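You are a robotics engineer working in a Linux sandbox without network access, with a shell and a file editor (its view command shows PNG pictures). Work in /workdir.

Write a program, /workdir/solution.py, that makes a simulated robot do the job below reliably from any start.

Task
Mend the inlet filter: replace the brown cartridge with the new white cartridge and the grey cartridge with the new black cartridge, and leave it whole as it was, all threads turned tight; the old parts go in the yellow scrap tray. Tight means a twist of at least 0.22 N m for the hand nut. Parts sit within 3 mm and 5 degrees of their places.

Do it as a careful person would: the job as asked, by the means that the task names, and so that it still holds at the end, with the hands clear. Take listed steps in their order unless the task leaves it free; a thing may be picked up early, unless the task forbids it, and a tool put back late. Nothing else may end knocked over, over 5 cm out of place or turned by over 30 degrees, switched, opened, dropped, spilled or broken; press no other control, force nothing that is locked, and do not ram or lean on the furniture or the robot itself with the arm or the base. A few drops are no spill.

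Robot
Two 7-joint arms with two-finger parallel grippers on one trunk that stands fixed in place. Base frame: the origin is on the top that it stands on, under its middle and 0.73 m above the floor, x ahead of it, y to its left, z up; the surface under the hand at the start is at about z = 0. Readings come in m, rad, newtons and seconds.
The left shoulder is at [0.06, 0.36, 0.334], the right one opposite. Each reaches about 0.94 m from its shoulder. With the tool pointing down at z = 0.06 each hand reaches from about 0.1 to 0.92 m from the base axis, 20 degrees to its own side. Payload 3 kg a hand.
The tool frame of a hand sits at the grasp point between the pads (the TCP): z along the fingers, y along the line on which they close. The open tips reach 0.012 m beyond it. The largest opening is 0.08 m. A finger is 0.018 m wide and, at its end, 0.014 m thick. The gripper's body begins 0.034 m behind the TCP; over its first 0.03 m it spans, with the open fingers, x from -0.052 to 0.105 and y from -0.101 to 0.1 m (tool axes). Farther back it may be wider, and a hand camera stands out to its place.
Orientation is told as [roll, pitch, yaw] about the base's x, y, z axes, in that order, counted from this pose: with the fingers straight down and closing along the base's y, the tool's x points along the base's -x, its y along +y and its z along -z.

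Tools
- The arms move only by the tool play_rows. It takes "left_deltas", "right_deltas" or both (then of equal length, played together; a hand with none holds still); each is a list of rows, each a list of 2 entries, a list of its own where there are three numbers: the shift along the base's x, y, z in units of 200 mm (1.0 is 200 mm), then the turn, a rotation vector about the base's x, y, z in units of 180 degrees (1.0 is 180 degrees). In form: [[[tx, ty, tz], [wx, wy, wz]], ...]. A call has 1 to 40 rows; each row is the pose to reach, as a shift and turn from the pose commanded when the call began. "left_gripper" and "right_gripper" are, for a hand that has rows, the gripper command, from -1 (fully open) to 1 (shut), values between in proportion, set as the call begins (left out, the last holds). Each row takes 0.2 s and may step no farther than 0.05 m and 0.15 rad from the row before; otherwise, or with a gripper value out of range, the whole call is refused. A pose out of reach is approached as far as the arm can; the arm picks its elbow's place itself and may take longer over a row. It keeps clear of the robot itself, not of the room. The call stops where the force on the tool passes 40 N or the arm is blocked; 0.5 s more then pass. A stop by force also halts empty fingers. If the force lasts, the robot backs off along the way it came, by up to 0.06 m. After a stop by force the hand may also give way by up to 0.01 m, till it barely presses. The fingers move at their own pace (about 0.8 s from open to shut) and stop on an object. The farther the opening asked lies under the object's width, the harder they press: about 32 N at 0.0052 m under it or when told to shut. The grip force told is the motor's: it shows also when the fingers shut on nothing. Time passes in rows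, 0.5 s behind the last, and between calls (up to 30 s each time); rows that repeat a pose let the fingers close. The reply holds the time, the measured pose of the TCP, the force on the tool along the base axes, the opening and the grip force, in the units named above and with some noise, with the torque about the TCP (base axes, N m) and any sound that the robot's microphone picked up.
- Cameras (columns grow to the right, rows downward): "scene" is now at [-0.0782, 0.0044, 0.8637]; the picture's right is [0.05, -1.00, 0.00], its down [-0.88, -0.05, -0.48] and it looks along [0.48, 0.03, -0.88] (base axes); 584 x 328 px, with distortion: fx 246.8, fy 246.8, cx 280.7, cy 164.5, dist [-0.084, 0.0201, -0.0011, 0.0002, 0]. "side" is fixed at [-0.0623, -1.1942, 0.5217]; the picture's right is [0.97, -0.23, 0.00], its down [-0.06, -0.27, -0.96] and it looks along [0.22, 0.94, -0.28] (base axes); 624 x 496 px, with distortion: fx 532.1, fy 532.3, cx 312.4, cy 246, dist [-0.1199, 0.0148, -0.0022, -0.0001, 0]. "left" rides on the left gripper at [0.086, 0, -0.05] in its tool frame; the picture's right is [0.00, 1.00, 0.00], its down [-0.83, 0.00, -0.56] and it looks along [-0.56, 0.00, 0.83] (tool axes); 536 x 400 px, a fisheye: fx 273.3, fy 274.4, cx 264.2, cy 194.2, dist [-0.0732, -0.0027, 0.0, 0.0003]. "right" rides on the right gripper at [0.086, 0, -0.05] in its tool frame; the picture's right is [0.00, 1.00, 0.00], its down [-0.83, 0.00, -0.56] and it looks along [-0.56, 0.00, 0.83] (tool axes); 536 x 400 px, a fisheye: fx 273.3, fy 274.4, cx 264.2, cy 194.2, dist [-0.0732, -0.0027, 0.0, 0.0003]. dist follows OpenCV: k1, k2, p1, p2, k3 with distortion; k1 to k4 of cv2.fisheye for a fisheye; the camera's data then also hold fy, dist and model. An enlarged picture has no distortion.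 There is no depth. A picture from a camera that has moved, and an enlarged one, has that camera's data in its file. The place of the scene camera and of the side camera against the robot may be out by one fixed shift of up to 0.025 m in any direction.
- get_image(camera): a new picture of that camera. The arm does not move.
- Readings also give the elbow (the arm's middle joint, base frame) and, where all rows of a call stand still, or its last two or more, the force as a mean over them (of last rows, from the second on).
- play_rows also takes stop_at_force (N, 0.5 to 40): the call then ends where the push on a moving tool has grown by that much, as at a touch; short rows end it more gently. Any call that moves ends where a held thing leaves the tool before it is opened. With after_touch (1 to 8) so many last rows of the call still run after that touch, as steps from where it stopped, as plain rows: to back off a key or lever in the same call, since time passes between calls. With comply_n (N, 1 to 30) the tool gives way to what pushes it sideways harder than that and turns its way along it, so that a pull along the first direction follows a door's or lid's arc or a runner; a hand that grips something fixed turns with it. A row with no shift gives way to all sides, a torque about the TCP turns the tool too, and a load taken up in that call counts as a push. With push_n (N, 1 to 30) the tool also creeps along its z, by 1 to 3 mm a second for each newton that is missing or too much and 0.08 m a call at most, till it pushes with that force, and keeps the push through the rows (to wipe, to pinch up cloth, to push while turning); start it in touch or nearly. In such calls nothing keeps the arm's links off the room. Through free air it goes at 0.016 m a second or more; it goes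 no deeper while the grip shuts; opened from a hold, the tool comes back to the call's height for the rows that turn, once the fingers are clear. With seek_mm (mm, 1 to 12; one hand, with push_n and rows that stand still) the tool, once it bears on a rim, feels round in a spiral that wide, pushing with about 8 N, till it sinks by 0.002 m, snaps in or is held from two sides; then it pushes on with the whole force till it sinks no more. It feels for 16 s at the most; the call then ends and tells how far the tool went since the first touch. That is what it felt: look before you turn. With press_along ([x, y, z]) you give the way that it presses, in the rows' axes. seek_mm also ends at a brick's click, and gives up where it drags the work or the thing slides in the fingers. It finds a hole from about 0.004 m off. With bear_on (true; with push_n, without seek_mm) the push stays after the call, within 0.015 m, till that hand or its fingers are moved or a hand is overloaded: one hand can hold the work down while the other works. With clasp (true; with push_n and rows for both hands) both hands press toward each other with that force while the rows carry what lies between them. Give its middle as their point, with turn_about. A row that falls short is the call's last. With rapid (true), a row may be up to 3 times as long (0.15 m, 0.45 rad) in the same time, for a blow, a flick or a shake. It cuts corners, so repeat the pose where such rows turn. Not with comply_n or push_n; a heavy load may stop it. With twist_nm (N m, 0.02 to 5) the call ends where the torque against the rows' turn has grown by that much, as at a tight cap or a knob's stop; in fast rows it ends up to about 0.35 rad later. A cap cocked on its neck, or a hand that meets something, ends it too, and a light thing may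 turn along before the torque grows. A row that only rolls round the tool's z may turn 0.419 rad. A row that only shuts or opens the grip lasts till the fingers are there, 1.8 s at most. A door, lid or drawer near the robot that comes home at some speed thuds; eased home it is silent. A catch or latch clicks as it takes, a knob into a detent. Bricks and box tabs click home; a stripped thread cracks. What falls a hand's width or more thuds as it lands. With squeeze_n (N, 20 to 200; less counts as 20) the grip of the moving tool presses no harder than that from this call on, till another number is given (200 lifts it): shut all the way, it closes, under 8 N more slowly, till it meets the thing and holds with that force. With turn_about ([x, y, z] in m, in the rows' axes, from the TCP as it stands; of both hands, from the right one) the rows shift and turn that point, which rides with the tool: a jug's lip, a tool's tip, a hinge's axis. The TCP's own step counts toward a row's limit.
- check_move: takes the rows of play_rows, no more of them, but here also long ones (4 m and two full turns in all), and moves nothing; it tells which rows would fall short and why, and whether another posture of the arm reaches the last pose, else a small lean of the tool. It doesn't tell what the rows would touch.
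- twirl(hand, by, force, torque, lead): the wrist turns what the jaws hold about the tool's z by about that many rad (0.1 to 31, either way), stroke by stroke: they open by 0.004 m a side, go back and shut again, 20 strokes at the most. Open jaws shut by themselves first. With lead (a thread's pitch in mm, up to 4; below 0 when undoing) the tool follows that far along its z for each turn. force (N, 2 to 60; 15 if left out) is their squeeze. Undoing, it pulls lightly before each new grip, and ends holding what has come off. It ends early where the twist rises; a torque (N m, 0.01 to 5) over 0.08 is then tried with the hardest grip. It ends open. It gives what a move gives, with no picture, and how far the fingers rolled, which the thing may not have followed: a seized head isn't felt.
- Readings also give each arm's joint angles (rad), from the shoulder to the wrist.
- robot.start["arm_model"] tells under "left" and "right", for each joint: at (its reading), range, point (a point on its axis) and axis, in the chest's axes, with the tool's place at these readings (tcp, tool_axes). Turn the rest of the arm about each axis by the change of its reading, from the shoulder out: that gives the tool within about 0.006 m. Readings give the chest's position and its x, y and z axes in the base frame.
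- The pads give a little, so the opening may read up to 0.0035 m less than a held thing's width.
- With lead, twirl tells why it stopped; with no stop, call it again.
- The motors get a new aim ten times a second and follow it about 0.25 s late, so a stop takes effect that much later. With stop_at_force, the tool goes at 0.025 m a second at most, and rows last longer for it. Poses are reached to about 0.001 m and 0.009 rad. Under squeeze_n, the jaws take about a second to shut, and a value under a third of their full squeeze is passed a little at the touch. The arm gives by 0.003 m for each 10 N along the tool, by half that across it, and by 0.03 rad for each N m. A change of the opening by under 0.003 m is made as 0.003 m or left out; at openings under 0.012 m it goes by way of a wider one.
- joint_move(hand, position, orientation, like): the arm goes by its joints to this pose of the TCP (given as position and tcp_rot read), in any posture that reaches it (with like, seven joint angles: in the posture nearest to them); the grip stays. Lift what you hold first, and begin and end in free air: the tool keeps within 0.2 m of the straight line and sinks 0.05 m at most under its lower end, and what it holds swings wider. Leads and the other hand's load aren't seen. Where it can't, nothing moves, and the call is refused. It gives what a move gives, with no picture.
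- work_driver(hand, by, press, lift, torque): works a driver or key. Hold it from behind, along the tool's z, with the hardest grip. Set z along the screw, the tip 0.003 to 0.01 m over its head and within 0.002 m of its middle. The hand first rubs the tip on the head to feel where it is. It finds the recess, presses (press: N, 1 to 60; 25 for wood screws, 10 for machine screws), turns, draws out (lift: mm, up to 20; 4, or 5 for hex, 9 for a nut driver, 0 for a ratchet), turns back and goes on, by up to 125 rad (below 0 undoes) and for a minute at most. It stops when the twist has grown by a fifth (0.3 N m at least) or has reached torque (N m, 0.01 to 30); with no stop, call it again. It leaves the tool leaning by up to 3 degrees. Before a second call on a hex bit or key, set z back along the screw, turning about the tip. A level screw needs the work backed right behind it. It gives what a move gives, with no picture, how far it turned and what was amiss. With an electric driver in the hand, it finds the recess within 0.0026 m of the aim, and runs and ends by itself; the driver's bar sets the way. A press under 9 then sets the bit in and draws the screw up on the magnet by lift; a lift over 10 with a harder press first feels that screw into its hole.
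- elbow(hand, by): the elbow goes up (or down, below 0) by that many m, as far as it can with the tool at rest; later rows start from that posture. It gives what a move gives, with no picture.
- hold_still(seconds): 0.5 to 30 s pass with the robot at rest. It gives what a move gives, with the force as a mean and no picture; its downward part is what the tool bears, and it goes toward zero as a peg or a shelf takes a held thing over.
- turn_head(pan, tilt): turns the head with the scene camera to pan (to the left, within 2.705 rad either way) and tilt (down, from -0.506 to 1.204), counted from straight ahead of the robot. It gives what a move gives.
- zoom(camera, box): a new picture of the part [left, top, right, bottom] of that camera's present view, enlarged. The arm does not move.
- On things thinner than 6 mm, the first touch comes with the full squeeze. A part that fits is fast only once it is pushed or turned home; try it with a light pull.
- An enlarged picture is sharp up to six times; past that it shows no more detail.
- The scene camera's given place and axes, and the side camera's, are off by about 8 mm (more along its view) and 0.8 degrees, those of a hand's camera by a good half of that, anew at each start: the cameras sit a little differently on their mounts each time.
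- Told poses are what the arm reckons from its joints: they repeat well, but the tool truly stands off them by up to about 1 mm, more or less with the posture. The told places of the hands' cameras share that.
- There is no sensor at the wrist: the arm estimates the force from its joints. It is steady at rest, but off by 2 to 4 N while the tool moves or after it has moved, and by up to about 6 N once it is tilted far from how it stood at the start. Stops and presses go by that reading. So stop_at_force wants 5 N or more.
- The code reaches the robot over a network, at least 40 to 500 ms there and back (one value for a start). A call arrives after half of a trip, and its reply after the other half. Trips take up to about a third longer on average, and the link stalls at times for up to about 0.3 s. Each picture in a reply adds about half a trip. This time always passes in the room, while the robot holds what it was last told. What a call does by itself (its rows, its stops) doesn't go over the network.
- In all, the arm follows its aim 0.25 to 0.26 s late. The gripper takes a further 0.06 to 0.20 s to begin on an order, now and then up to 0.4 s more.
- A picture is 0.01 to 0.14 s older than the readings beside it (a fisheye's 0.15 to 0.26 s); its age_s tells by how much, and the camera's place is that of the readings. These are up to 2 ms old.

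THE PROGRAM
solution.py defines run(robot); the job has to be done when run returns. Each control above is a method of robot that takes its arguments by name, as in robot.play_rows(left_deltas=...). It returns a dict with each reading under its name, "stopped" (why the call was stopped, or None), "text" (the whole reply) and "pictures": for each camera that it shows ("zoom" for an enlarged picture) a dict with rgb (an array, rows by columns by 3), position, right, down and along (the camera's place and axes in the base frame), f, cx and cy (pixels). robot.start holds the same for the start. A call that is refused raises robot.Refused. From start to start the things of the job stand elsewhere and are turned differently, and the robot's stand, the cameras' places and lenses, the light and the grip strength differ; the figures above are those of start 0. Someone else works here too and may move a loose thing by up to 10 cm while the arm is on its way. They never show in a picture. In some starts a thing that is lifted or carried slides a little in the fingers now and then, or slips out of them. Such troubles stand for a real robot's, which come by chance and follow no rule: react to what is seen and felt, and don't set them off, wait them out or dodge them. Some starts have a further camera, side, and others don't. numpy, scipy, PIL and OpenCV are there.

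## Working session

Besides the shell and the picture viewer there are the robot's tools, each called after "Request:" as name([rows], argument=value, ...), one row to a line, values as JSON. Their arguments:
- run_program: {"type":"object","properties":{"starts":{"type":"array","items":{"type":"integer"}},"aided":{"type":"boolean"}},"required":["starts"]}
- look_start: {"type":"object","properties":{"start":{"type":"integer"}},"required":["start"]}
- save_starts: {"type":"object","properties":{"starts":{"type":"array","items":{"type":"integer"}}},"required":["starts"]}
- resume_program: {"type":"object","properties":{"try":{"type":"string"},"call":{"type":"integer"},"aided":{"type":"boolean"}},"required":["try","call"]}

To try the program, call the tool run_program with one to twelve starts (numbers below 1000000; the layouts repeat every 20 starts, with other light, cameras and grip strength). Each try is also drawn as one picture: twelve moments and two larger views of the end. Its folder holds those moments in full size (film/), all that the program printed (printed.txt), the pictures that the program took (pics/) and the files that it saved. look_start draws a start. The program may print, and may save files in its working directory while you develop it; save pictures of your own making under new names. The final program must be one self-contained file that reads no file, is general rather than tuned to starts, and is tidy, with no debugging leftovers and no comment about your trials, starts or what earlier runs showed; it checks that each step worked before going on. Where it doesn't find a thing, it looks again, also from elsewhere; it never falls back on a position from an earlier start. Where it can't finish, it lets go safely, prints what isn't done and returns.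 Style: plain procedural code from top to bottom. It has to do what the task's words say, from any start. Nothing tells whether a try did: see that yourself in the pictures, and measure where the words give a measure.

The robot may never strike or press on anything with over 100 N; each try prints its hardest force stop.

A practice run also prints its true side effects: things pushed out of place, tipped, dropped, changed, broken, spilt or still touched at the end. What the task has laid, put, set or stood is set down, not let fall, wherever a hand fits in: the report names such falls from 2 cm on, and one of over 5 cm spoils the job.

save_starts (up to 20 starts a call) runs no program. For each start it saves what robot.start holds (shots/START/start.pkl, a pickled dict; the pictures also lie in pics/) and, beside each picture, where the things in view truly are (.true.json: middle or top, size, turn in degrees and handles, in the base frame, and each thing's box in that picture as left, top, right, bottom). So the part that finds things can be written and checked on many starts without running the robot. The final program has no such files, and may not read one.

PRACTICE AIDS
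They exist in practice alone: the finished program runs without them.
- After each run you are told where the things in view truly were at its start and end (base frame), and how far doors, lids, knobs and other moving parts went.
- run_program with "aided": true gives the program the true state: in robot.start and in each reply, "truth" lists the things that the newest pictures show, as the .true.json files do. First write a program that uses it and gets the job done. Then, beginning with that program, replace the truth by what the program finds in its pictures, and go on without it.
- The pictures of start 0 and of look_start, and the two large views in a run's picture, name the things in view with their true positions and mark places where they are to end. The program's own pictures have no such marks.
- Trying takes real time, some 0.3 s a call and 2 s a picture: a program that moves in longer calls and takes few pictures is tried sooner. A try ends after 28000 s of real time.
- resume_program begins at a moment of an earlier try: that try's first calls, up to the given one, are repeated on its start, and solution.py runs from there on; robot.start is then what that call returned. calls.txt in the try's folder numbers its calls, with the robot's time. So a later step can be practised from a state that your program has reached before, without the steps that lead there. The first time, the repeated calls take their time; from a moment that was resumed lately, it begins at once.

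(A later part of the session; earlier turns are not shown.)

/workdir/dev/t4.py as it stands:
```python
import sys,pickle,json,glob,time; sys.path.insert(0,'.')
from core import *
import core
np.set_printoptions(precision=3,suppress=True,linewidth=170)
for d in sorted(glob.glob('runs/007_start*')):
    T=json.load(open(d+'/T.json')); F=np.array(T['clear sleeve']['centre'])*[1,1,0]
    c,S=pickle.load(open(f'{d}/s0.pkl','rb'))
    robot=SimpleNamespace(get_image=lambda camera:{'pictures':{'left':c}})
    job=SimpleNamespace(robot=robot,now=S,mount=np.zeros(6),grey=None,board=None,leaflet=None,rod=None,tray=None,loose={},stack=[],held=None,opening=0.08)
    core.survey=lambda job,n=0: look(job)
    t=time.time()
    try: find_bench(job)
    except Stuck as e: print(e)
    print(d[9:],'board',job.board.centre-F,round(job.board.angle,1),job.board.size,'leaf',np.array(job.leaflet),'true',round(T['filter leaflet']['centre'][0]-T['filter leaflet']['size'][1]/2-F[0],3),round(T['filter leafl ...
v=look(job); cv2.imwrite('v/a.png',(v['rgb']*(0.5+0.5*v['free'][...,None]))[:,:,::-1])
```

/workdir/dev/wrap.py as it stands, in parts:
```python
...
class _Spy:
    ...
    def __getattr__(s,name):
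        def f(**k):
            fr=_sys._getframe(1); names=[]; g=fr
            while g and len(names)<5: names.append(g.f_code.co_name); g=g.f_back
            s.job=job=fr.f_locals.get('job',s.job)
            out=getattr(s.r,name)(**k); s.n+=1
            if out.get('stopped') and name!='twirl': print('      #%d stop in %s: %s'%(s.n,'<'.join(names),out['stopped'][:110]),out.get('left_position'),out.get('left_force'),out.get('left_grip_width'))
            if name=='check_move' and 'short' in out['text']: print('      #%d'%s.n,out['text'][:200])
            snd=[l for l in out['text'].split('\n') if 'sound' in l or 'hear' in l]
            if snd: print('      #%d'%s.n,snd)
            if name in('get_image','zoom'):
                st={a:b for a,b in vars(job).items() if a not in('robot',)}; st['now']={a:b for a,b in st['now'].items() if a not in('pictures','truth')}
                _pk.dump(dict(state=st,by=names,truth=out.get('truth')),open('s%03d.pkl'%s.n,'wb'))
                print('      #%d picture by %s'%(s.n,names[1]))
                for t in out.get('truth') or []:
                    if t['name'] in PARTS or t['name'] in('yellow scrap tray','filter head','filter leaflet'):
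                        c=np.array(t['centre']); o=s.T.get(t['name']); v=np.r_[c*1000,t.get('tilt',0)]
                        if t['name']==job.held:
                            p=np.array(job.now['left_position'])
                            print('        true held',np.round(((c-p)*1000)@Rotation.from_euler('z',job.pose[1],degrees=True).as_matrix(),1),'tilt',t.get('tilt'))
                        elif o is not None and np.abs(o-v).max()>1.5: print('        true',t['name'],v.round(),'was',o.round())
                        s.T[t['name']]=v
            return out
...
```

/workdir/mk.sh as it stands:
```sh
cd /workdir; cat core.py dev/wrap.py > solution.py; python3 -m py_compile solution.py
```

```bash
cd /workdir && sed -n 350,700p core.py
```

```text
    local = (points - view["at"]) @ view["axes"]
    off = np.hypot(local[..., 0], local[..., 1]) + 1e-12
    angle = np.arctan2(off, local[..., 2])
    scale = angle * (1 + sum(k * angle ** (2 * i + 2) for i, k in enumerate(view["dist"]))) / off
    return np.stack([view["cx"] + view["f"] * scale * local[..., 0], view["cy"] + view["fy"] * scale * local[..., 1]], -1)


def sample(view, points, layer="rgb"):
    pixels = to_pixels(view, points).astype(np.float32)
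    return cv2.remap(view[layer].astype(np.float32), pixels[..., 0], pixels[..., 1], cv2.INTER_LINEAR)


def paint(mask, view, points, value):
    hull = cv2.convexHull(np.round(to_pixels(view, points) * 16).astype(np.int32))
    cv2.fillConvexPoly(mask, hull, value, shift=4)


def look(job):
    """A picture from the left hand, with a mask of what the hand itself leaves free."""
    view = mounted(job.robot.get_image(camera="left")["pictures"]["left"], job.mount)
    rows, columns = np.indices(view["rgb"].shape[:2])
    free = (np.hypot(columns - view["cx"], rows - view["cy"]) < 0.93 * view["f"]).astype(np.uint8)
    point, axes = measured(job)
    for side in (1, -1):
        paint(free, view, point + finger_points(job.now["left_grip_width"], side) @ axes.T, 0)
    for y in np.arange(-0.11, 0.11, 0.02):
        paint(free, view, point + slab((-0.03, 0.024), (y, y + 0.02), -0.036) @ axes.T, 0)
        paint(free, view, point + outline([(0.024, y, -0.036), (0.024, y + 0.02, -0.036), (0.03, y + 0.02, -0.09), (0.03, y, -0.09)]) @ axes.T, 0)
    view["free"] = cv2.erode(free, np.ones((7, 7), np.uint8))
    if job.board is not None:
        board = job.board
        spots = np.array([outline(rectangle(board.centre, board.angle, board.size * share), 0.01)[::1] for share in (0.9,)])
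        spots = np.concatenate([board.centre + (spots - board.centre) * share for share in (1, 0.8, 0.6, 0.4)])
        seen = sample(view, spots)[sample(view, spots, "free") > 0.99]
        if len(seen) > 20:
            job.grey = np.median(seen, axis=0)
    view["grey"] = job.grey
    return view


def tints(view, colours):
    """Brightness, red/green and blue/green against the board's grey, as logarithms."""
    logs = np.log((colours + 4) / (view["grey"] + 4))
    return np.stack([logs.mean(-1), logs[..., 0] - logs[..., 1], logs[..., 2] - logs[..., 1]], -1)


def matches(view, colours, ranges):
    values = tints(view, colours)
    return np.all((values > ranges[:, 0]) & (values < ranges[:, 1]), axis=-1)


def grid(centre, half_x, half_y, cell):
    x, y = np.meshgrid(np.arange(-half_x, half_x, cell), np.arange(-half_y, half_y, cell), indexing="ij")
    return centre + np.stack([x, y, 0 * x], -1)


def blobs(mask):
    """The connected patches of a mask, the largest first."""
    count, labels, stats, _ = cv2.connectedComponentsWithStats(cv2.morphologyEx(mask.astype(np.uint8), cv2.MORPH_OPEN, np.ones((3, 3))))
    return [labels == 1 + k for k in np.argsort(-stats[1:count, cv2.CC_STAT_AREA])[:8]]


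def box_round(points):
    """Middle, angle of the short side and (short, long) size of the smallest box round level points."""
    (x, y), (a, b), angle = cv2.minAreaRect((points[:, :2] * 1000).astype(np.float32))
    angle += 0 if a < b else 90
    return np.array([x / 1000, y / 1000, points[0, 2]]), (angle + 90) % 180 - 90, np.array(sorted([a, b])) / 1000


def fit_rim(view, centre, radius, reach=0.005, grow=0.0015):
    """Fit a level circle to the edges near the given one: centre, radius, share that fits, edge points."""
    centre = np.array(centre, float)
    spokes = circle(np.zeros(3), 1.0, 120)
    terms, each = np.c_[spokes[:, :2], np.ones(120)], np.arange(120)
    pixel = np.linalg.norm(centre - view["at"]) / view["f"]
    step = pixel / 3
    for reach, grow in ((reach, grow), (2 * pixel, min(grow, pixel))):
        half = int((1.5 * reach + grow) / step) + 12
        strip = sample(view, centre + (radius + step * np.arange(-half, half + 1))[None, :, None] * spokes[:, None, :])
        edge = np.linalg.norm(gaussian_filter1d(strip, 2.0, axis=1, order=1), axis=2)
        shifts, growths = (np.linspace(-span, span, 2 * int(span / pixel + 1.5) + 1) for span in (reach, grow))
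        tries = np.stack(np.meshgrid(shifts, shifts, growths), -1).reshape(-1, 3)
        index = np.round(tries @ terms.T / step).astype(int) + half
        best = np.argmax(np.sqrt(edge)[each, index].sum(1))
        window = index[best][:, None] + np.arange(-5, 6)
        peak = window[each, np.take_along_axis(edge, window, 1).argmax(1)]
        low, mid, high = (edge[each, peak + k] for k in (-1, 0, 1))
        found = (peak - half + np.clip(0.5 * (high - low) / np.maximum(2 * mid - low - high, 1e-6), -1, 1)) * step
        change = tries[best]
        for _ in range(8):
            weight = 1 / np.sqrt(1 + ((found - terms @ change) / (0.4 * pixel)) ** 2)
            change = np.linalg.lstsq(terms * weight[:, None], found * weight, rcond=None)[0]
        good = np.abs(found - terms @ change) < 0.7 * pixel
        points = centre + (radius + found)[:, None] * spokes
        centre[:2] += change[:2]
        radius += change[2]
    return centre, radius, good.mean(), points[good]


def colour_share(view, name, top):
    """How much of the part's top face, taken to be at this place, has the part's colour."""
    rings = np.array([circle(top, PARTS[name].radius * share) for share in (0.5, 0.65, 0.8)])
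    return matches(view, sample(view, rings), PARTS[name].colour).mean()


def spot_part(view, name, near, half_x, half_y, allowed=None):
    """Search a level patch for the part's round top face. Gives its place and a score from 0 to 1."""
    part, cell = PARTS[name], 0.001
    points = grid(near, half_x + 0.03, half_y + 0.03, cell)
    colours, free = sample(view, points), sample(view, points, "free") > 0.99
    smooth = cv2.GaussianBlur(np.log(colours + 10), (0, 0), max(1.0, 0.8 * (view["at"][2] - near[2]) / view["f"] / cell))
    slope = np.gradient(smooth, axis=0) + 1j * np.gradient(smooth, axis=1)
    power = (np.abs(slope) ** 2).sum(-1)
    lines = (slope ** 2).sum(-1) / (power + 4 * np.median(power[free]) + 1e-9) * free if free.any() else 0 * power
    x, y = np.mgrid[-30:31, -30:31] * cell
    distance, doubled = np.hypot(x, y), 2 * np.arctan2(y, x)

    def mean_over(values, kernel, weights=1.0):
        return cv2.filter2D(values.astype(np.float32), -1, (kernel * weights / kernel.sum()).astype(np.float32), borderType=cv2.BORDER_CONSTANT)

    def roundness(radius):
        ring = np.exp(-((distance - radius) / cell) ** 2)
        return mean_over(lines.real, ring, np.cos(doubled)) + mean_over(lines.imag, ring, np.sin(doubled))

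    inner = {NUT: part.radius, SLEEVE: part.radius - 0.003}.get(name, 0.0065)
    face = (distance > 0.45 * part.radius) & (distance < 0.85 * part.radius)
    score = (0.7 * roundness(part.radius) + 0.3 * roundness(inner)) * mean_over(matches(view, colours, part.colour) & free, face)
    score *= (np.abs(points[..., 0] - near[0]) < half_x) & (np.abs(points[..., 1] - near[1]) < half_y)
    if allowed is not None:
        score *= allowed(points)
    best = np.unravel_index(np.argmax(score), score.shape)
    return points[best], score[best]


def red_patch(view, near, half):
    """The middle of the nut's outline at about the height of near, or None."""
    points = grid(near, half, half, 0.0005 if half < 0.1 else 0.001)
    red = matches(view, sample(view, points), PARTS[NUT].colour) & (sample(view, points, "free") > 0.99)
    for patch in blobs(red):
        centre, _, size = box_round(points[patch])
        if 0.026 < size[0] and size[1] < 0.052:
            return points[patch].mean(0)
    return None


def measure_top(view, name, near, half=0.02):
    """The middle of a part's top face, seen from about straight above; None if it is not there."""
    part = PARTS[name]
    if name == NUT:
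        top = red_patch(view, near - 0.002 * UP, half + 0.025)
        return None if top is None else at_height(top, near[2])
    top, score = spot_part(view, name, near, half, half)
    if score < 0.25:
        return None
    top, radius, share, _ = fit_rim(view, top, part.radius, 0.002)
    return top if share > 0.5 and abs(radius - part.radius) < 0.0013 else None


def camera_over(point, z, heading, lean=LEAN):
    """The pose, at a height, that has the camera straight above a point."""
    return (at_height(point - tool_axes(heading, lean) @ CAMERA_IN_TOOL, z), heading, lean)


def find_board(view):
    """The grey board under the filter: middle, angle and size."""
    points = grid(np.array([0.33, 0.0, BOARD_TOP]), 0.35, 0.6, 0.002)
    colours = cv2.GaussianBlur(sample(view, points), (0, 0), 1.0)
    patches = blobs(matches(view, colours, BOARD_COLOUR) & (sample(view, points, "free") > 0.99))
    if not patches:
        return None
    centre, angle, size = box_round(points[patches[0]])
    return SimpleNamespace(centre=centre, angle=angle, size=size) if 0.2 < size[0] < 0.4 and size[1] > 0.5 else None


def find_leaflet(view, board):
    """How far behind the board's middle the leaflet's foot is, and its right and left ends."""
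    ahead, aside = np.arange(board.size[0] / 2, board.size[0] / 2 + 0.1, 0.002), np.arange(-0.45, 0.45, 0.005)
    points = (at_height(board.centre, 0.003) + ahead[:, None, None] * direction(board.angle)
              + aside[None, :, None] * direction(board.angle + 90))
    paper = matches(view, sample(view, points), PAPER_COLOUR) & (sample(view, points, "free") > 0.99)
    wide = paper.sum(1) > 20
    if not wide.any():
        return board.size[0] / 2 + 0.01, -0.45, 0.45
    first = np.argmax(wide)
    ends = aside[paper[first + 8:first + 25].sum(0) > 4] if paper[first + 8:first + 25].any() else aside
    middle = (ends.min() + ends.max()) / 2
    half = max(0.22, 0.43 - np.ptp(ends) / 2, np.ptp(ends) / 2)
    return ahead[first] - 0.004, middle - half, middle + half


def find_tray(view, near, half, blocked=None):
    """Fit the tray's outline to the yellow in the picture; None if it does not fit."""
    free = view["free"].copy()
    for points in blocked or ():
        paint(free, view, points, 0)
    yellow = matches(view, cv2.GaussianBlur(view["rgb"].astype(np.float32), (0, 0), 0.8), TRAY_COLOUR) & (free > 0)
    points = grid(at_height(near, TRAY_RIM), half, half, 0.002)
    worth = np.where(yellow, 1.0, -0.7) * free

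    def covered(guess):
        mask = np.zeros(free.shape, np.uint8)
        centre = at_height(guess, TRAY_RIM)
        paint(mask, view, np.vstack([outline(rectangle(centre, guess[2] * 500, TRAY_SIZE)),
                                     outline(rectangle(at_height(centre, BOARD_TOP), guess[2] * 500, TRAY_SIZE - 0.006))]), 1)
        return mask > 0

    best = None
    for patch in blobs(sample(dict(view, yellow=yellow), points, "yellow") > 0.5)[:3]:
        centre, angle, _ = box_round(points[patch])
        for turn in (90, 0):
            guess = np.r_[centre[:2], (angle + turn) / 500]
            fit = minimize(lambda guess: -worth[covered(guess)].sum(), guess, method="Nelder-Mead",
                           options={"initial_simplex": guess + np.vstack([np.zeros(3), 0.012 * np.eye(3)]), "xatol": 3e-4, "fatol": 5})
            inside = covered(fit.x)
            around = (cv2.dilate(inside.astype(np.uint8), np.ones((15, 15))) > 0) & ~inside & (free > 0)
            merit = yellow[inside].sum() / max(free[inside].sum(), 1) - 2 * yellow[around].sum() / max(around.sum(), 1)
            if free[inside].mean() > 0.4 and merit > 0.72 and (best is None or merit > best[0]):
                best = (merit, SimpleNamespace(centre=at_height(fit.x, TRAY_FLOOR), angle=fit.x[2] * 500))


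# ---------------------------------------------------------------- finding things

SURVEY_POINTS = [(0.36, 0.05), (0.36, 0.2), (0.36, -0.12), (0.28, 0.0), (0.44, 0.05)]


def survey(job, number=0):
    """A picture of the whole board from high up."""
    x, y = SURVEY_POINTS[number % len(SURVEY_POINTS)]
    travel(job, (np.array([x, y, 0.36]), 180 if y < 0.1 else 160, 28))
    set_opening(job, 0.08)
    return look(job)


def open_ground(job, points):
    """Where a loose part can lie: clear of the leaflet, the robot and the filter's nest."""
    ground = gap_to_leaflet(job, points * [1, 1, 0]) > 0.008
    for x, y, radius, _ in ROBOT_POSTS + [(*job.rod[:2], 0.045, 0)]:
        ground &= np.hypot(points[..., 0] - x, points[..., 1] - y) > radius + 0.01
    return ground


def spot_loose(job, view, name):
    near = at_height(job.board.centre, BOARD_TOP + PARTS[name].height)
    top, score = spot_part(view, name, near, 0.3, 0.5, lambda points: open_ground(job, points))
    print("   spot", name, np.round(top, 3), round(float(score), 2))
    return top if score > 0.25 else None


def find_bench(job):
    """Find the filter, the board, the leaflet, the tray and the new cartridges."""
    for number in range(len(SURVEY_POINTS)):
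        view = survey(job, number)
        if job.board is None:
            middle = grid(np.array([0.3, 0.0, BOARD_TOP]), 0.1, 0.25, 0.01)
            job.grey = view["grey"] = np.median(sample(view, middle).reshape(-1, 3), axis=0)
            board = find_board(view)
            if board is None:
                continue
            job.leaflet, job.board = find_leaflet(view, board), board
        if job.rod is None:
            nut = red_patch(view, at_height(job.board.centre, PARTS[NUT].seat - 0.006), 0.1)
            if nut is None:
                continue
            job.rod = at_height(nut, ROD_TOP)
        job.tray = job.tray or find_tray(view, job.board.centre, 0.45)
        for name in (WHITE, BLACK):
            top = job.loose[name] if name in job.loose else spot_loose(job, view, name)
            if top is not None:
                job.loose[name] = top
        if job.tray and len(job.loose) == 2:
            return
    raise Stuck("the filter, the tray and the new cartridges were not all found")


def calibrate(job):
    """Find how the camera sits on the hand from views of the lid's rim, and with it the rod's place."""
    rim_z, views = PARTS[LID].seat - 0.001, []

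    def misses(guess):
        out = [guess[:3] / 0.006, guess[3:6] / 0.006, [(guess[8] - PARTS[LID].radius + 0.0001) / 0.0002]]
        for picture, rays in views:
            view = mounted(picture, guess[:6])
            ways = rays @ view["axes"].T
            points = view["at"] + ways * (rim_z - view["at"][2]) / ways[:, 2:]
            out.append((np.linalg.norm(points[:, :2] - guess[6:8], axis=1) - guess[8]) / 0.0003 / np.sqrt(len(rays) / 2))
        return np.concatenate(out)

    for count, (heading, lean, z) in enumerate([(170, 50, 0.3), (190, 50, 0.21), (140, 50, 0.21), (100, 35, 0.27), (60, 50, 0.21),
                                                (90, 50, 0.21), (120, 50, 0.25), (160, 35, 0.24), (100, 50, 0.3)]):
        travel(job, camera_over(job.rod, z, heading, lean))
        view = look(job)
        nut = red_patch(view, at_height(job.rod, PARTS[NUT].seat - 0.002), 0.06)
        if nut is None:
            continue
        guess = view["at"] + (nut - view["at"]) * (rim_z - view["at"][2]) / (nut[2] - view["at"][2])
        _, _, share, points = fit_rim(view, guess, PARTS[LID].radius, 0.003, 0.002)
        if share > 0.6:
            views.append((view, (points - view["at"]) @ view["axes"]))
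            fit = least_squares(misses, np.r_[job.mount, job.rod[:2], PARTS[LID].radius], x_scale=1e-3).x
            job.mount, job.rod = fit[:6], at_height(fit[6:8], ROD_TOP)
        if len(views) >= 6:
            print("   calibrated", np.round(fit * 1000, 2))
            return
    raise Stuck("the filter's lid could not be measured")


def locate(job, name):
    """Bring the note of a loose part's place up to date, from a look straight down on it."""
    for number in range(len(SURVEY_POINTS) + 1):
        if name in job.loose:
            for _ in range(3):
                near = job.loose[name]
                travel(job, viewpoint(job, near))
                view = look(job)
                top = measure_top(view, name, near, 0.012)
                if top is not None:
                    job.loose[name] = top
                    return top
                top, score = spot_part(view, name, near, 0.12, 0.12, lambda points: open_ground(job, points))
                print("   moved?", name, np.round(top, 3), round(float(score), 2))
                if score < 0.25:
                    break
                job.loose[name] = top
        top = spot_loose(job, survey(job, number), name)
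        if top is None:
            job.loose.pop(name, None)
        else:
            job.loose[name] = top
    raise Stuck("the %s was not found" % name)


def viewpoint(job, top):
    """A pose with the camera straight above a point, as low as there is room."""
    posts = obstacles(job)
    for z in np.arange(top[2] + 0.045, 0.33, 0.03):
        for heading in sorted(range(0, 280, 20), key=lambda h: abs(h - (job.pose[1] + bearing(top)) / 2)):
            pose = camera_over(top, z, heading)
            if within_reach(pose) and clearance(job, column_points(pose, 0.08), posts) > 0.015:
                return pose
    raise Stuck("a part lies out of reach")


def look_at_rod(job, name):
    """Look down the rod: note where it is, and tell whether this part is the top one, on its seat."""
    part = PARTS[name]
    travel(job, camera_over(job.rod, 0.2 if name == NUT else 0.175, job.rod_heading))
    view = look(job)
    if name == NUT:
        top = measure_top(view, NUT, at_height(job.rod, part.seat), 0.01)
        if top is not None:
```

View /workdir/v/a.png

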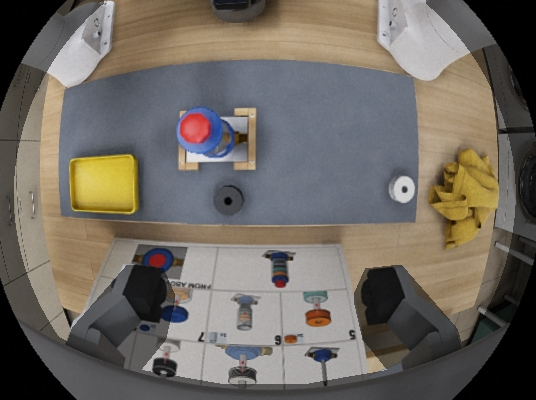

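View /workdir/start0/pics/000_scene.png

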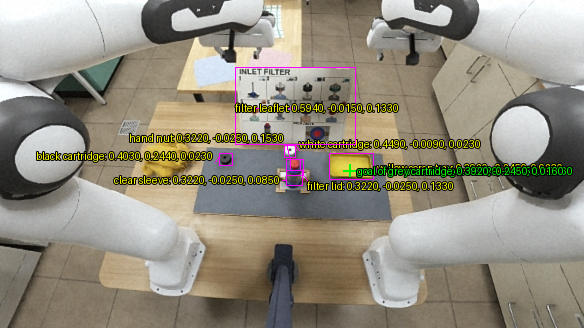

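```bash
cd /workdir && python3 - <<'E'
s=open('core.py').read()
s=s.replace("np.arange(board.size[0] / 2, board.size[0] / 2 + 0.1, 0.002), np.arange(-0.45, 0.45, 0.005)","np.arange(board.size[0] / 2 + 0.01, board.size[0] / 2 + 0.11, 0.002), np.arange(-0.45, 0.45, 0.005)")
open('core.py','w').write(s)
E
python3 dev/t4.py | grep -v spot; sh mk.sh
```

```text
start1 board [0.001 0.001 0.012] 0.0 [0.27  0.696] leaf [ 0.165 -0.245  0.375] true 0.171 0.002 rod [-0. -0.] tray (array([ 0.068, -0.217]), 90) [array([-0.   , -0.003]), array([-0.003, -0.005])] 0.9
start13 board [-0.     0.001  0.012] -0.4 [0.272 0.709] leaf [ 0.166 -0.23   0.365] true 0.169 -0.008 rod [0.001 0.001] tray (array([ 0.068, -0.22 ]), 90) [array([ 0.001, -0.   ]), array([0.002, 0.001])] 0.7
start16 board [ 0.014 -0.009  0.012] 0.0 [0.308 0.728] leaf [ 0.166 -0.225  0.245] true 0.176 0.02 rod [ 0.002 -0.013] tray (array([ 0.074, -0.237]), 90) [array([ 0.001, -0.002]), array([ 0.004, -0.002])] 0.8
start17 board [-0.012 -0.004  0.012] 0.0 [0.272 0.714] leaf [ 0.166 -0.22   0.235] true 0.169 0.015 rod [-0.01  -0.003] tray (array([ 0.058, -0.225]), 90) [array([-0.011, -0.003]), array([-0.011, -0.003])] 0.8
start18 board [-0.004  0.004  0.012] -0.5 [0.274 0.711] leaf [ 0.155 -0.45   0.215] true 0.16 -0.007 rod [-0.004 -0.   ] tray (array([ 0.066, -0.221]), 89) [array([-0.003,  0.001]), array([-0.003,  0.   ])] 0.8
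start2 board [-0.001 -0.001  0.012] -0.9 [0.285 0.716] leaf [ 0.171 -0.205  0.245] true 0.176 0.019 rod [-0.003 -0.001] tray (array([ 0.067, -0.223]), 90) [array([-0.002, -0.001]), array([-0.002,  0.   ])] 0.8
start3 board [-0.     0.002  0.012] -0.3 [0.28 0.72] leaf [ 0.174 -0.245  0.325] true 0.176 -0.035 rod [-0. -0.] tray (array([ 0.071, -0.223]), 90) [array([0.001, 0.003]), array([0.003, 0.001])] 0.8
start5 board [0.002 0.009 0.012] -0.5 [0.27  0.702] leaf [ 0.159 -0.45   0.165] true 0.169 -0.047 rod [0.003 0.007] tray (array([ 0.07 , -0.212]), 90) [array([0.003, 0.002]), array([0.003, 0.006])] 0.7
start6 board [-0.    -0.002  0.012] 0.0 [0.268 0.698] leaf [ 0.174 -0.235  0.37 ] true 0.178 -0.002 rod [-0. -0.] tray (array([ 0.068, -0.22 ]), 89) [array([-0.002, -0.002]), array([-0.001, -0.006])] 0.8
start9 board [-0.006  0.     0.012] -0.9 [0.278 0.718] leaf [ 0.171 -0.22   0.225] true 0.174 0.0 rod [-0.006 -0.   ] tray (array([ 0.061, -0.224]), 89) [array([-0.002,  0.001]), array([-0.004, -0.002])] 0.8[ WARN:0@8.128] global loadsave.cpp:1063 imwrite_ Unsupported depth image for selected encoder is fallbacked to CV_8U.
```

Request:
run_program(starts=[0], aided=true)

```text
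start 0: the program ran to its end; ended at 345 s after 79 calls; force stops 0; side effects: none; picture: runs/008_start0/film.png
truly, at the start (base frame, m): white cartridge middle [0.449, -0.009, 0.023], turned -8.0 degrees; black cartridge middle [0.403, 0.244, 0.023], turned -107.0 degrees; strainer disc middle [0.322, -0.025, 0.097], turned -90.0 degrees; orange cartridge middle [0.322, -0.025, 0.113], turned -90.0 degrees; clear sleeve middle [0.322, -0.025, 0.085], turned -90.0 degrees; filter lid middle [0.322, -0.025, 0.133], turned -90.0 degrees; hand nut middle [0.322, -0.025, 0.153], turned -90.0 degrees; brown cartridge middle [0.322, -0.025, 0.057], turned -90.0 degrees; grey cartridge middle [0.322, -0.025, 0.079], turned -90.0 degrees; scrap tray top [0.392, -0.245, 0.016], turned -90.0 degrees; filter leaflet middle [0.594, -0.015, 0.133], turned -89.0 degrees; yellow scrap tray middle [0.392, -0.245, 0.023], turned -90.0 degrees
truly, at the end (base frame, m): white cartridge middle [0.449, -0.009, 0.023], turned -8.0 degrees; black cartridge middle [0.403, 0.244, 0.023], turned -107.0 degrees; strainer disc middle [0.322, -0.025, 0.097], turned -90.0 degrees; orange cartridge middle [0.322, -0.025, 0.113], turned -90.0 degrees; clear sleeve middle [0.322, -0.025, 0.085], turned -90.0 degrees; filter lid middle [0.322, -0.025, 0.133], turned -90.0 degrees; hand nut middle [0.215, 0.015, 0.029], turned -90.0 degrees; brown cartridge middle [0.322, -0.025, 0.057], turned -90.0 degrees; grey cartridge middle [0.322, -0.025, 0.079], turned -90.0 degrees; scrap tray top [0.392, -0.245, 0.016], turned -90.0 degrees; filter head middle [0.322, -0.025, 0.084], turned -90.0 degrees; grey work board middle [0.322, -0.025, 0.011], turned -90.0 degrees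; filter leaflet middle [0.594, -0.015, 0.133], turned -89.0 degrees
The hand nut: it left the fingers. Trying again.
Stopped: the hand nut was not found. Not done: hand nut to the board; filter lid to the board; clear sleeve to the board; orange cartridge to the board; strainer disc to the board; grey cartridge to the tray; brown cartridge to the tray; white cartridge to the rod; black cartridge to the rod; strainer disc to the rod; orange cartridge to the rod; clear sleeve to the rod; filter lid to the rod; hand nut to the rod.
```

```bash
cd /workdir && cat runs/008_start0/log.txt; ls runs/008_start0 runs/008_start0/pics; cat runs/008_start0/calls.txt | cut -c1-260 | sed -n 15,60p
```

```text
      #5 picture by survey
   spot white cartridge [ 0.45  -0.009  0.034] 0.97
   spot black cartridge [0.406 0.24  0.034] 0.81
   bench namespace(centre=array([ 0.326, -0.023,  0.012]), angle=0.0, size=array([0.268, 0.702])) (np.float64(0.16800000000000004), np.float64(-0.45), np.float64(0.2250000000000006)) [ 0.3256726  -0.02482325  0.156     ] namespace(centre=array([ 0.39264548, -0.24305232,  0.016     ]), angle=np.float64(89.43839179510532))
      #7 picture by calibrate
      #9 picture by calibrate
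      #11 picture by calibrate
      #13 picture by calibrate
      #15 picture by calibrate
      #17 picture by calibrate
   calibrated [ 2.550e+00 -2.370e+00 -7.680e+00  8.000e-02 -1.010e+00 -1.710e+00
  3.229e+02 -2.421e+01  2.739e+01]
   heading 110
STEP hand nut board 31.8
   twirl None -14.312 [322.7 -24.7 160.8] (np.float64(219.93515832061837), 0) 0.0515 [-0.4, 0.6, 1.2] [0.11, 0.09, -0.13]
   twirl None -12.566 [322.4 -24.7 163.3] (np.float64(220.1643414386707), 0) 0.0515 [-0.3, -0.1, 0.0] [-0.01, 0.1, 0.06]
   twirl it has come off its thread and is still held -12.566 [322.4 -24.3 170.3] (np.float64(220.33622877720995), 0) 0.0337 [-1.9, -1.0, -0.3] [0.36, -0.13, -0.07]
   park hand nut [0.232 0.046 0.028] (120, 0)
      #26 stop in play<move<travel<set_down<transfer: stopped in row 14 (left hand): the held thing left the tool; the commanded pose is now the measured one [0.2648, 0.021, 0.1907] [0.8, -0.6, 1.2] 0.0168
      #26 ['heard: thud']
The hand nut: it left the fingers. Trying again.
      #30 picture by look_at_rod
        true hand nut [215.  15.  29.  90.] was [322. -25. 153.   0.]
      #34 picture by survey
   spot hand nut [0.215 0.016 0.034] 0.83
      #36 picture by locate
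   moved? hand nut [0.214 0.015 0.034] 0.59
      #38 picture by locate
   moved? hand nut [0.214 0.015 0.034] 0.58
      #40 picture by locate
   moved? hand nut [0.214 0.015 0.034] 0.56
      #43 picture by survey
   spot hand nut [0.215 0.016 0.034] 0.7
      #45 picture by locate
   moved? hand nut [0.214 0.015 0.034] 0.59
      #47 picture by locate
   moved? hand nut [0.214 0.015 0.034] 0.58
      #49 picture by locate
   moved? hand nut [0.214 0.015 0.034] 0.57
      #52 picture by survey
   spot hand nut [0.215 0.014 0.034] 0.75
      #54 picture by locate
   moved? hand nut [0.214 0.015 0.034] 0.6
      #56 picture by locate
   moved? hand nut [0.214 0.015 0.034] 0.57
      #58 picture by locate
   moved? hand nut [0.214 0.015 0.034] 0.57
      #61 picture by survey
   spot hand nut [0.214 0.015 0.034] 0.64
      #63 picture by locate
   moved? hand nut [0.214 0.015 0.034] 0.6
      #65 picture by locate
   moved? hand nut [0.214 0.015 0.034] 0.58
      #67 picture by locate
   moved? hand nut [0.214 0.015 0.034] 0.56
      #70 picture by survey
   spot hand nut [0.216 0.016 0.034] 0.87
      #72 picture by locate
   moved? hand nut [0.214 0.015 0.034] 0.59
      #74 picture by locate
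   moved? hand nut [0.214 0.015 0.034] 0.59
      #76 picture by locate
   moved? hand nut [0.214 0.015 0.034] 0.6
      #79 picture by survey
   spot hand nut [0.215 0.016 0.034] 0.81
Stopped: the hand nut was not found. Not done: hand nut to the board; filter lid to the board; clear sleeve to the board; orange cartridge to the board; strainer disc to the board; grey cartridge to the tray; brown cartridge to the tray; white cartridge to the rod; black cartridge to the rod; strainer disc to the rod; orange cartridge to the rod; clear sleeve to the rod; filter lid to the rod; hand nut to the rod.
cpu 6.530334309000001
runs/008_start0:
calls.txt
film
film.png
log.txt
pics
printed.txt
s005.pkl
s007.pkl
s009.pkl
s011.pkl
s013.pkl
s015.pkl
s017.pkl
s030.pkl
s034.pkl
s036.pkl
s038.pkl
s040.pkl
s043.pkl
s045.pkl
s047.pkl
s049.pkl
s052.pkl
s054.pkl
s056.pkl
s058.pkl
s061.pkl
s063.pkl
s065.pkl
s067.pkl
s070.pkl
s072.pkl
s074.pkl
s076.pkl
s079.pkl
solution.py

runs/008_start0/pics:
000_left.json
000_left.png
000_right.json
000_right.png
000_scene.json
000_scene.png
000_side.json
000_side.png
006_left.json
006_left.png
009_left.json
009_left.png
011_left.json
011_left.png
014_left.json
014_left.png
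016_left.json
016_left.png
019_left.json
019_left.png
021_left.json
021_left.png
039_left.json
039_left.png
043_left.json
043_left.png
046_left.json
046_left.png
048_left.json
048_left.png
050_left.json
050_left.png
053_left.json
053_left.png
056_left.json
056_left.png
058_left.json
058_left.png
060_left.json
060_left.png
063_left.json
063_left.png
066_left.json
066_left.png
068_left.json
068_left.png
070_left.json
070_left.png
073_left.json
073_left.png
076_left.json
076_left.png
078_left.json
078_left.png
080_left.json
080_left.png
083_left.json
083_left.png
086_left.json
086_left.png
088_left.json
088_left.png
090_left.json
090_left.png
093_left.json
093_left.png
15 28.8 s get_image
16 31.8 s play_rows
17 31.9 s get_image
18 33.4 s play_rows
19 38.5 s play_rows
20 40.9 s play_rows
21 105.8 s twirl
22 168.1 s twirl
23 229.9 s twirl
24 231.2 s play_rows
25 231.5 s check_move
26 234.8 s play_rows
27 236.2 s play_rows
28 237.5 s play_rows
29 243.2 s play_rows
30 243.3 s get_image
31 244.8 s play_rows
32 251.9 s play_rows
33 252.9 s play_rows
34 253.1 s get_image
35 259.2 s play_rows
36 259.3 s get_image
37 262.0 s play_rows
38 262.1 s get_image
39 263.5 s play_rows
40 263.6 s get_image
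41 269.8 s play_rows
42 270.8 s play_rows
43 270.9 s get_image
44 276.3 s play_rows
45 276.4 s get_image
46 279.0 s play_rows
47 279.2 s get_image
48 280.6 s play_rows
49 280.7 s get_image
50 287.7 s play_rows
51 288.7 s play_rows
52 288.8 s get_image
53 295.0 s play_rows
54 295.1 s get_image
55 297.7 s play_rows
56 297.8 s get_image
57 299.2 s play_rows
58 299.3 s get_image
59 306.3 s play_rows
60 307.3 s play_rows
```

View /workdir/runs/008_start0/film.png

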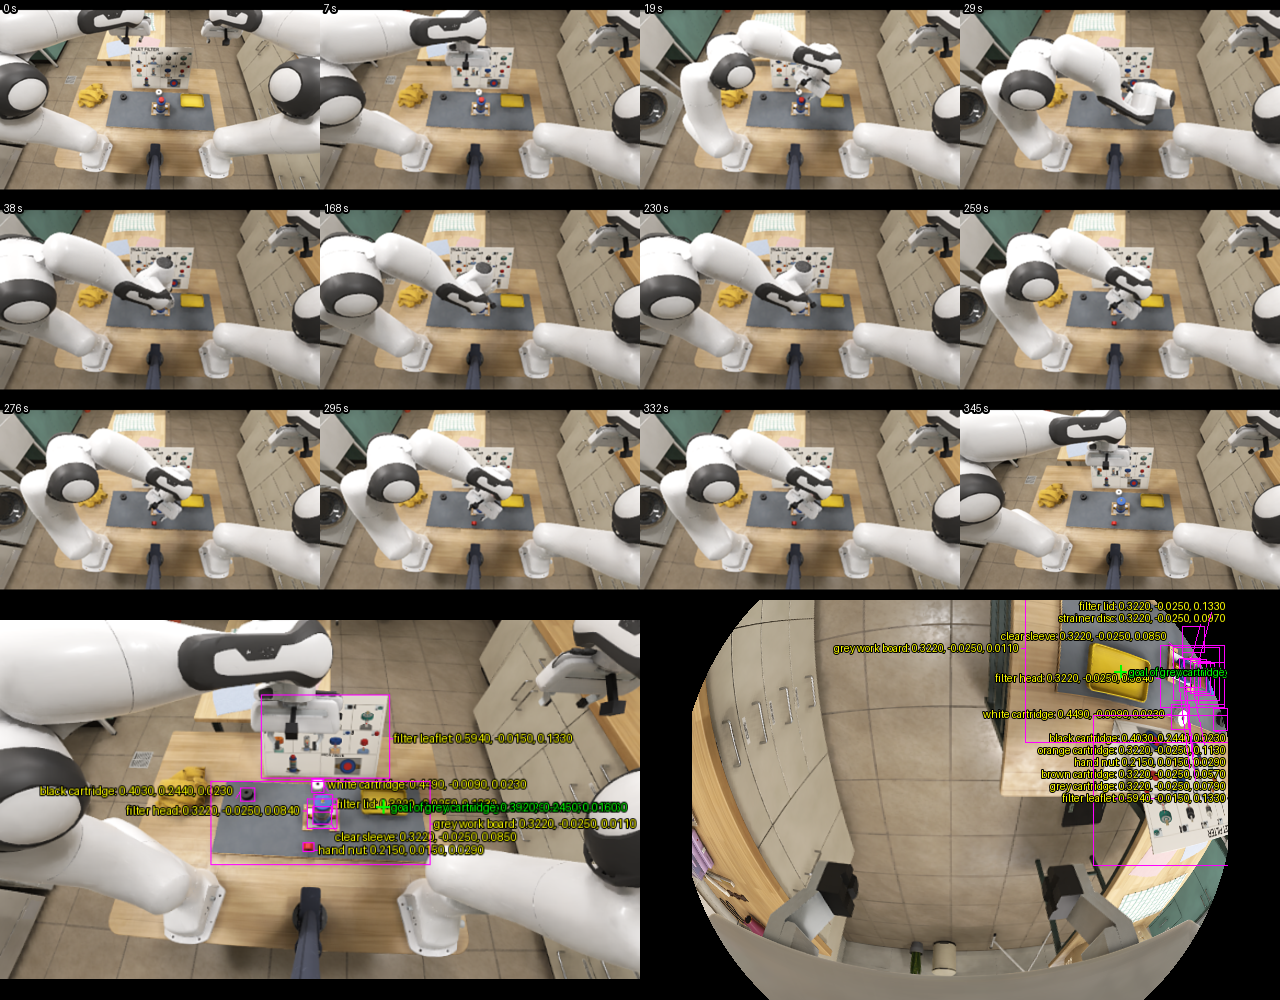

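```bash
cd /workdir && python3 - <<'E'
s=open('dev/wrap.py').read()
s=s.replace("_pk.dump(dict(state=st,by=names,truth=out.get('truth'))","_pk.dump(dict(state=st,by=names,truth=out.get('truth'),pic=list(out['pictures'].values())[0])")
open('dev/wrap.py','w').write(s)
E
sh mk.sh; df -h /workdir | tail -1; du -sh runs
```

```text
/dev/vda        252G  1.8G   80G   3% /
309M	runs
```

Request:
run_program(starts=[1,2,3], aided=true)

```text
start 1: the program ran to its end; ended at 378 s after 101 calls; force stops 0; side effects: none; picture: runs/009_start1/film.png
truly, at the start (base frame, m): white cartridge middle [0.312, 0.15, 0.023], turned 66.0 degrees; black cartridge middle [0.437, 0.294, 0.023], turned -30.0 degrees; strainer disc middle [0.322, 0.025, 0.097], turned -90.0 degrees; orange cartridge middle [0.322, 0.025, 0.113], turned -90.0 degrees; clear sleeve middle [0.322, 0.025, 0.085], turned -90.0 degrees; filter lid middle [0.322, 0.025, 0.133], turned -90.0 degrees; hand nut middle [0.322, 0.025, 0.153], turned -90.0 degrees; brown cartridge middle [0.322, 0.025, 0.057], turned -90.0 degrees; grey cartridge middle [0.322, 0.025, 0.079], turned -90.0 degrees; scrap tray top [0.392, -0.195, 0.016], turned -90.0 degrees; filter leaflet middle [0.59, 0.027, 0.133], turned -91.0 degrees; small yellow t-shirt middle [0.407, 0.529, 0.028], its own corners (two of the hem, then the upper outer ends) [[0.344, 0.547, 0.002], [0.373, 0.46, 0.002], [0.403, 0.433, 0.001], [0.363, 0.611, 0.001]], the middle of its top edge [0.507, 0.508, 0.002], 20% lying open; filter head middle [0.322, 0.025, 0.084], turned -90.0 degrees; yellow scrap tray middle [0.392, -0.195, 0.023], turned -90.0 degrees
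truly, at the end (base frame, m): white cartridge middle [0.312, 0.15, 0.023], turned 66.0 degrees; black cartridge middle [0.437, 0.294, 0.023], turned -30.0 degrees; strainer disc middle [0.323, 0.026, 0.097], turned -89.0 degrees; orange cartridge middle [0.227, 0.274, 0.022], turned -51.0 degrees; clear sleeve middle [0.228, -0.228, 0.057], turned -60.0 degrees; filter lid middle [0.228, -0.127, 0.021], turned -59.0 degrees; hand nut middle [0.229, -0.052, 0.023], turned -145.0 degrees; brown cartridge middle [0.322, 0.025, 0.057], turned -90.0 degrees; grey cartridge middle [0.322, 0.025, 0.079], turned -90.0 degrees; scrap tray top [0.392, -0.195, 0.016], turned -90.0 degrees; filter head middle [0.322, 0.025, 0.084], turned -90.0 degrees; filter leaflet middle [0.59, 0.027, 0.133], turned -91.0 degrees; grey work board middle [0.322, 0.025, 0.011], turned -90.0 degrees; yellow scrap tray middle [0.392, -0.195, 0.023], turned -90.0 degrees
truly, parts that move: teal gift box inner wall turns from 90 (shut) to 0 (open) degrees: -0 at the start, -0 to -0 on the way, -0 at the end
The strainer disc: it is not on its seat. Trying again.
Stopped: the strainer disc was not found. Not done: strainer disc to the board; grey cartridge to the tray; brown cartridge to the tray; white cartridge to the rod; black cartridge to the rod; strainer disc to the rod; orange cartridge to the rod; clear sleeve to the rod; filter lid to the rod; hand nut to the rod.

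start 2: the program ran to its end; ended at 397 s after 100 calls; force stops 0; side effects: none; picture: runs/009_start2/film.png
truly, at the start (base frame, m): white cartridge middle [0.41, 0.274, 0.023], turned 36.0 degrees; black cartridge middle [0.313, 0.285, 0.023], turned 103.0 degrees; strainer disc middle [0.272, -0.025, 0.097], turned -90.0 degrees; orange cartridge middle [0.272, -0.025, 0.113], turned -90.0 degrees; clear sleeve middle [0.272, -0.025, 0.085], turned -90.0 degrees; filter lid middle [0.272, -0.025, 0.133], turned -90.0 degrees; hand nut middle [0.272, -0.025, 0.153], turned -90.0 degrees; brown cartridge middle [0.272, -0.025, 0.057], turned -90.0 degrees; grey cartridge middle [0.272, -0.025, 0.079], turned -90.0 degrees; scrap tray top [0.342, -0.245, 0.016], turned -90.0 degrees; filter leaflet middle [0.544, -0.006, 0.133], turned -90.0 degrees; yellow scrap tray middle [0.342, -0.245, 0.023], turned -90.0 degrees; blue handkerchief middle [0.801, 0.353, 0.071], its own corners [[0.741, 0.231, 0.071], [0.918, 0.29, 0.071], [0.86, 0.469, 0.071], [0.683, 0.41, 0.071]], 100% lying open; small yellow t-shirt middle [0.357, 0.479, 0.028], its own corners (two of the hem, then the upper outer ends) [[0.294, 0.497, 0.002], [0.323, 0.41, 0.002], [0.353, 0.383, 0.001], [0.313, 0.561, 0.001]], the middle of its top edge [0.457, 0.458, 0.002], 20% lying open
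truly, at the end (base frame, m): white cartridge middle [0.41, 0.274, 0.023], turned 36.0 degrees; black cartridge middle [0.313, 0.285, 0.023], turned 103.0 degrees; strainer disc middle [0.272, -0.024, 0.097], turned -89.0 degrees; orange cartridge middle [0.244, 0.113, 0.022], turned 11.0 degrees; clear sleeve middle [0.17, 0.115, 0.057], turned -89.0 degrees; filter lid middle [0.166, -0.136, 0.021], turned -69.0 degrees; hand nut middle [0.169, 0.039, 0.023], turned -72.0 degrees; brown cartridge middle [0.272, -0.025, 0.057], turned -90.0 degrees; grey cartridge middle [0.272, -0.024, 0.079], turned -89.0 degrees; scrap tray top [0.342, -0.245, 0.016], turned -90.0 degrees; filter leaflet middle [0.544, -0.006, 0.133], turned -90.0 degrees; filter head middle [0.272, -0.025, 0.084], turned -90.0 degrees; grey work board middle [0.272, -0.025, 0.011], turned -90.0 degrees
The strainer disc: it is not on its seat. Trying again.
Stopped: the strainer disc was not found. Not done: strainer disc to the board; grey cartridge to the tray; brown cartridge to the tray; white cartridge to the rod; black cartridge to the rod; strainer disc to the rod; orange cartridge to the rod; clear sleeve to the rod; filter lid to the rod; hand nut to the rod.

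start 3: the program ran to its end; ended at 398 s after 101 calls; force stops 0; side effects: none; picture: runs/009_start3/film.png
truly, at the start (base frame, m): white cartridge middle [0.347, 0.226, 0.023], turned 160.0 degrees; black cartridge middle [0.386, 0.034, 0.023], turned 67.0 degrees; strainer disc middle [0.272, -0.025, 0.097], turned -90.0 degrees; orange cartridge middle [0.272, -0.025, 0.113], turned -90.0 degrees; clear sleeve middle [0.272, -0.025, 0.085], turned -90.0 degrees; filter lid middle [0.272, -0.025, 0.133], turned -90.0 degrees; hand nut middle [0.272, -0.025, 0.153], turned -90.0 degrees; brown cartridge middle [0.272, -0.025, 0.057], turned -90.0 degrees; grey cartridge middle [0.272, -0.025, 0.079], turned -90.0 degrees; scrap tray top [0.342, -0.245, 0.016], turned -90.0 degrees; filter leaflet middle [0.544, -0.06, 0.133], turned -90.0 degrees; pink handkerchief middle [0.853, 0.102, 0.071], its own corners [[0.737, 0.031, 0.071], [0.918, -0.014, 0.071], [0.964, 0.169, 0.071], [0.782, 0.213, 0.071]], 100% lying open; blue handkerchief middle [0.801, 0.353, 0.071], its own corners [[0.741, 0.231, 0.071], [0.918, 0.29, 0.071], [0.86, 0.469, 0.071], [0.683, 0.41, 0.071]], 100% lying open
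truly, at the end (base frame, m): white cartridge middle [0.347, 0.226, 0.023], turned 160.0 degrees; black cartridge middle [0.386, 0.034, 0.023], turned 67.0 degrees; strainer disc middle [0.273, -0.025, 0.097], turned -89.0 degrees; orange cartridge middle [0.248, 0.112, 0.022], turned 11.0 degrees; clear sleeve middle [0.174, 0.113, 0.057], turned -87.0 degrees; filter lid middle [0.171, -0.161, 0.021], turned -59.0 degrees; hand nut middle [0.171, -0.087, 0.023], turned -150.0 degrees; brown cartridge middle [0.272, -0.025, 0.057], turned -90.0 degrees; grey cartridge middle [0.273, -0.025, 0.079], turned -89.0 degrees; scrap tray top [0.342, -0.245, 0.016], turned -90.0 degrees; filter head middle [0.272, -0.025, 0.084], turned -90.0 degrees; filter leaflet middle [0.544, -0.06, 0.133], turned -90.0 degrees; grey work board middle [0.272, -0.025, 0.011], turned -90.0 degrees
The strainer disc: it is not on its seat. Trying again.
Stopped: the strainer disc was not found. Not done: strainer disc to the board; grey cartridge to the tray; brown cartridge to the tray; white cartridge to the rod; black cartridge to the rod; strainer disc to the rod; orange cartridge to the rod; clear sleeve to the rod; filter lid to the rod; hand nut to the rod.
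```

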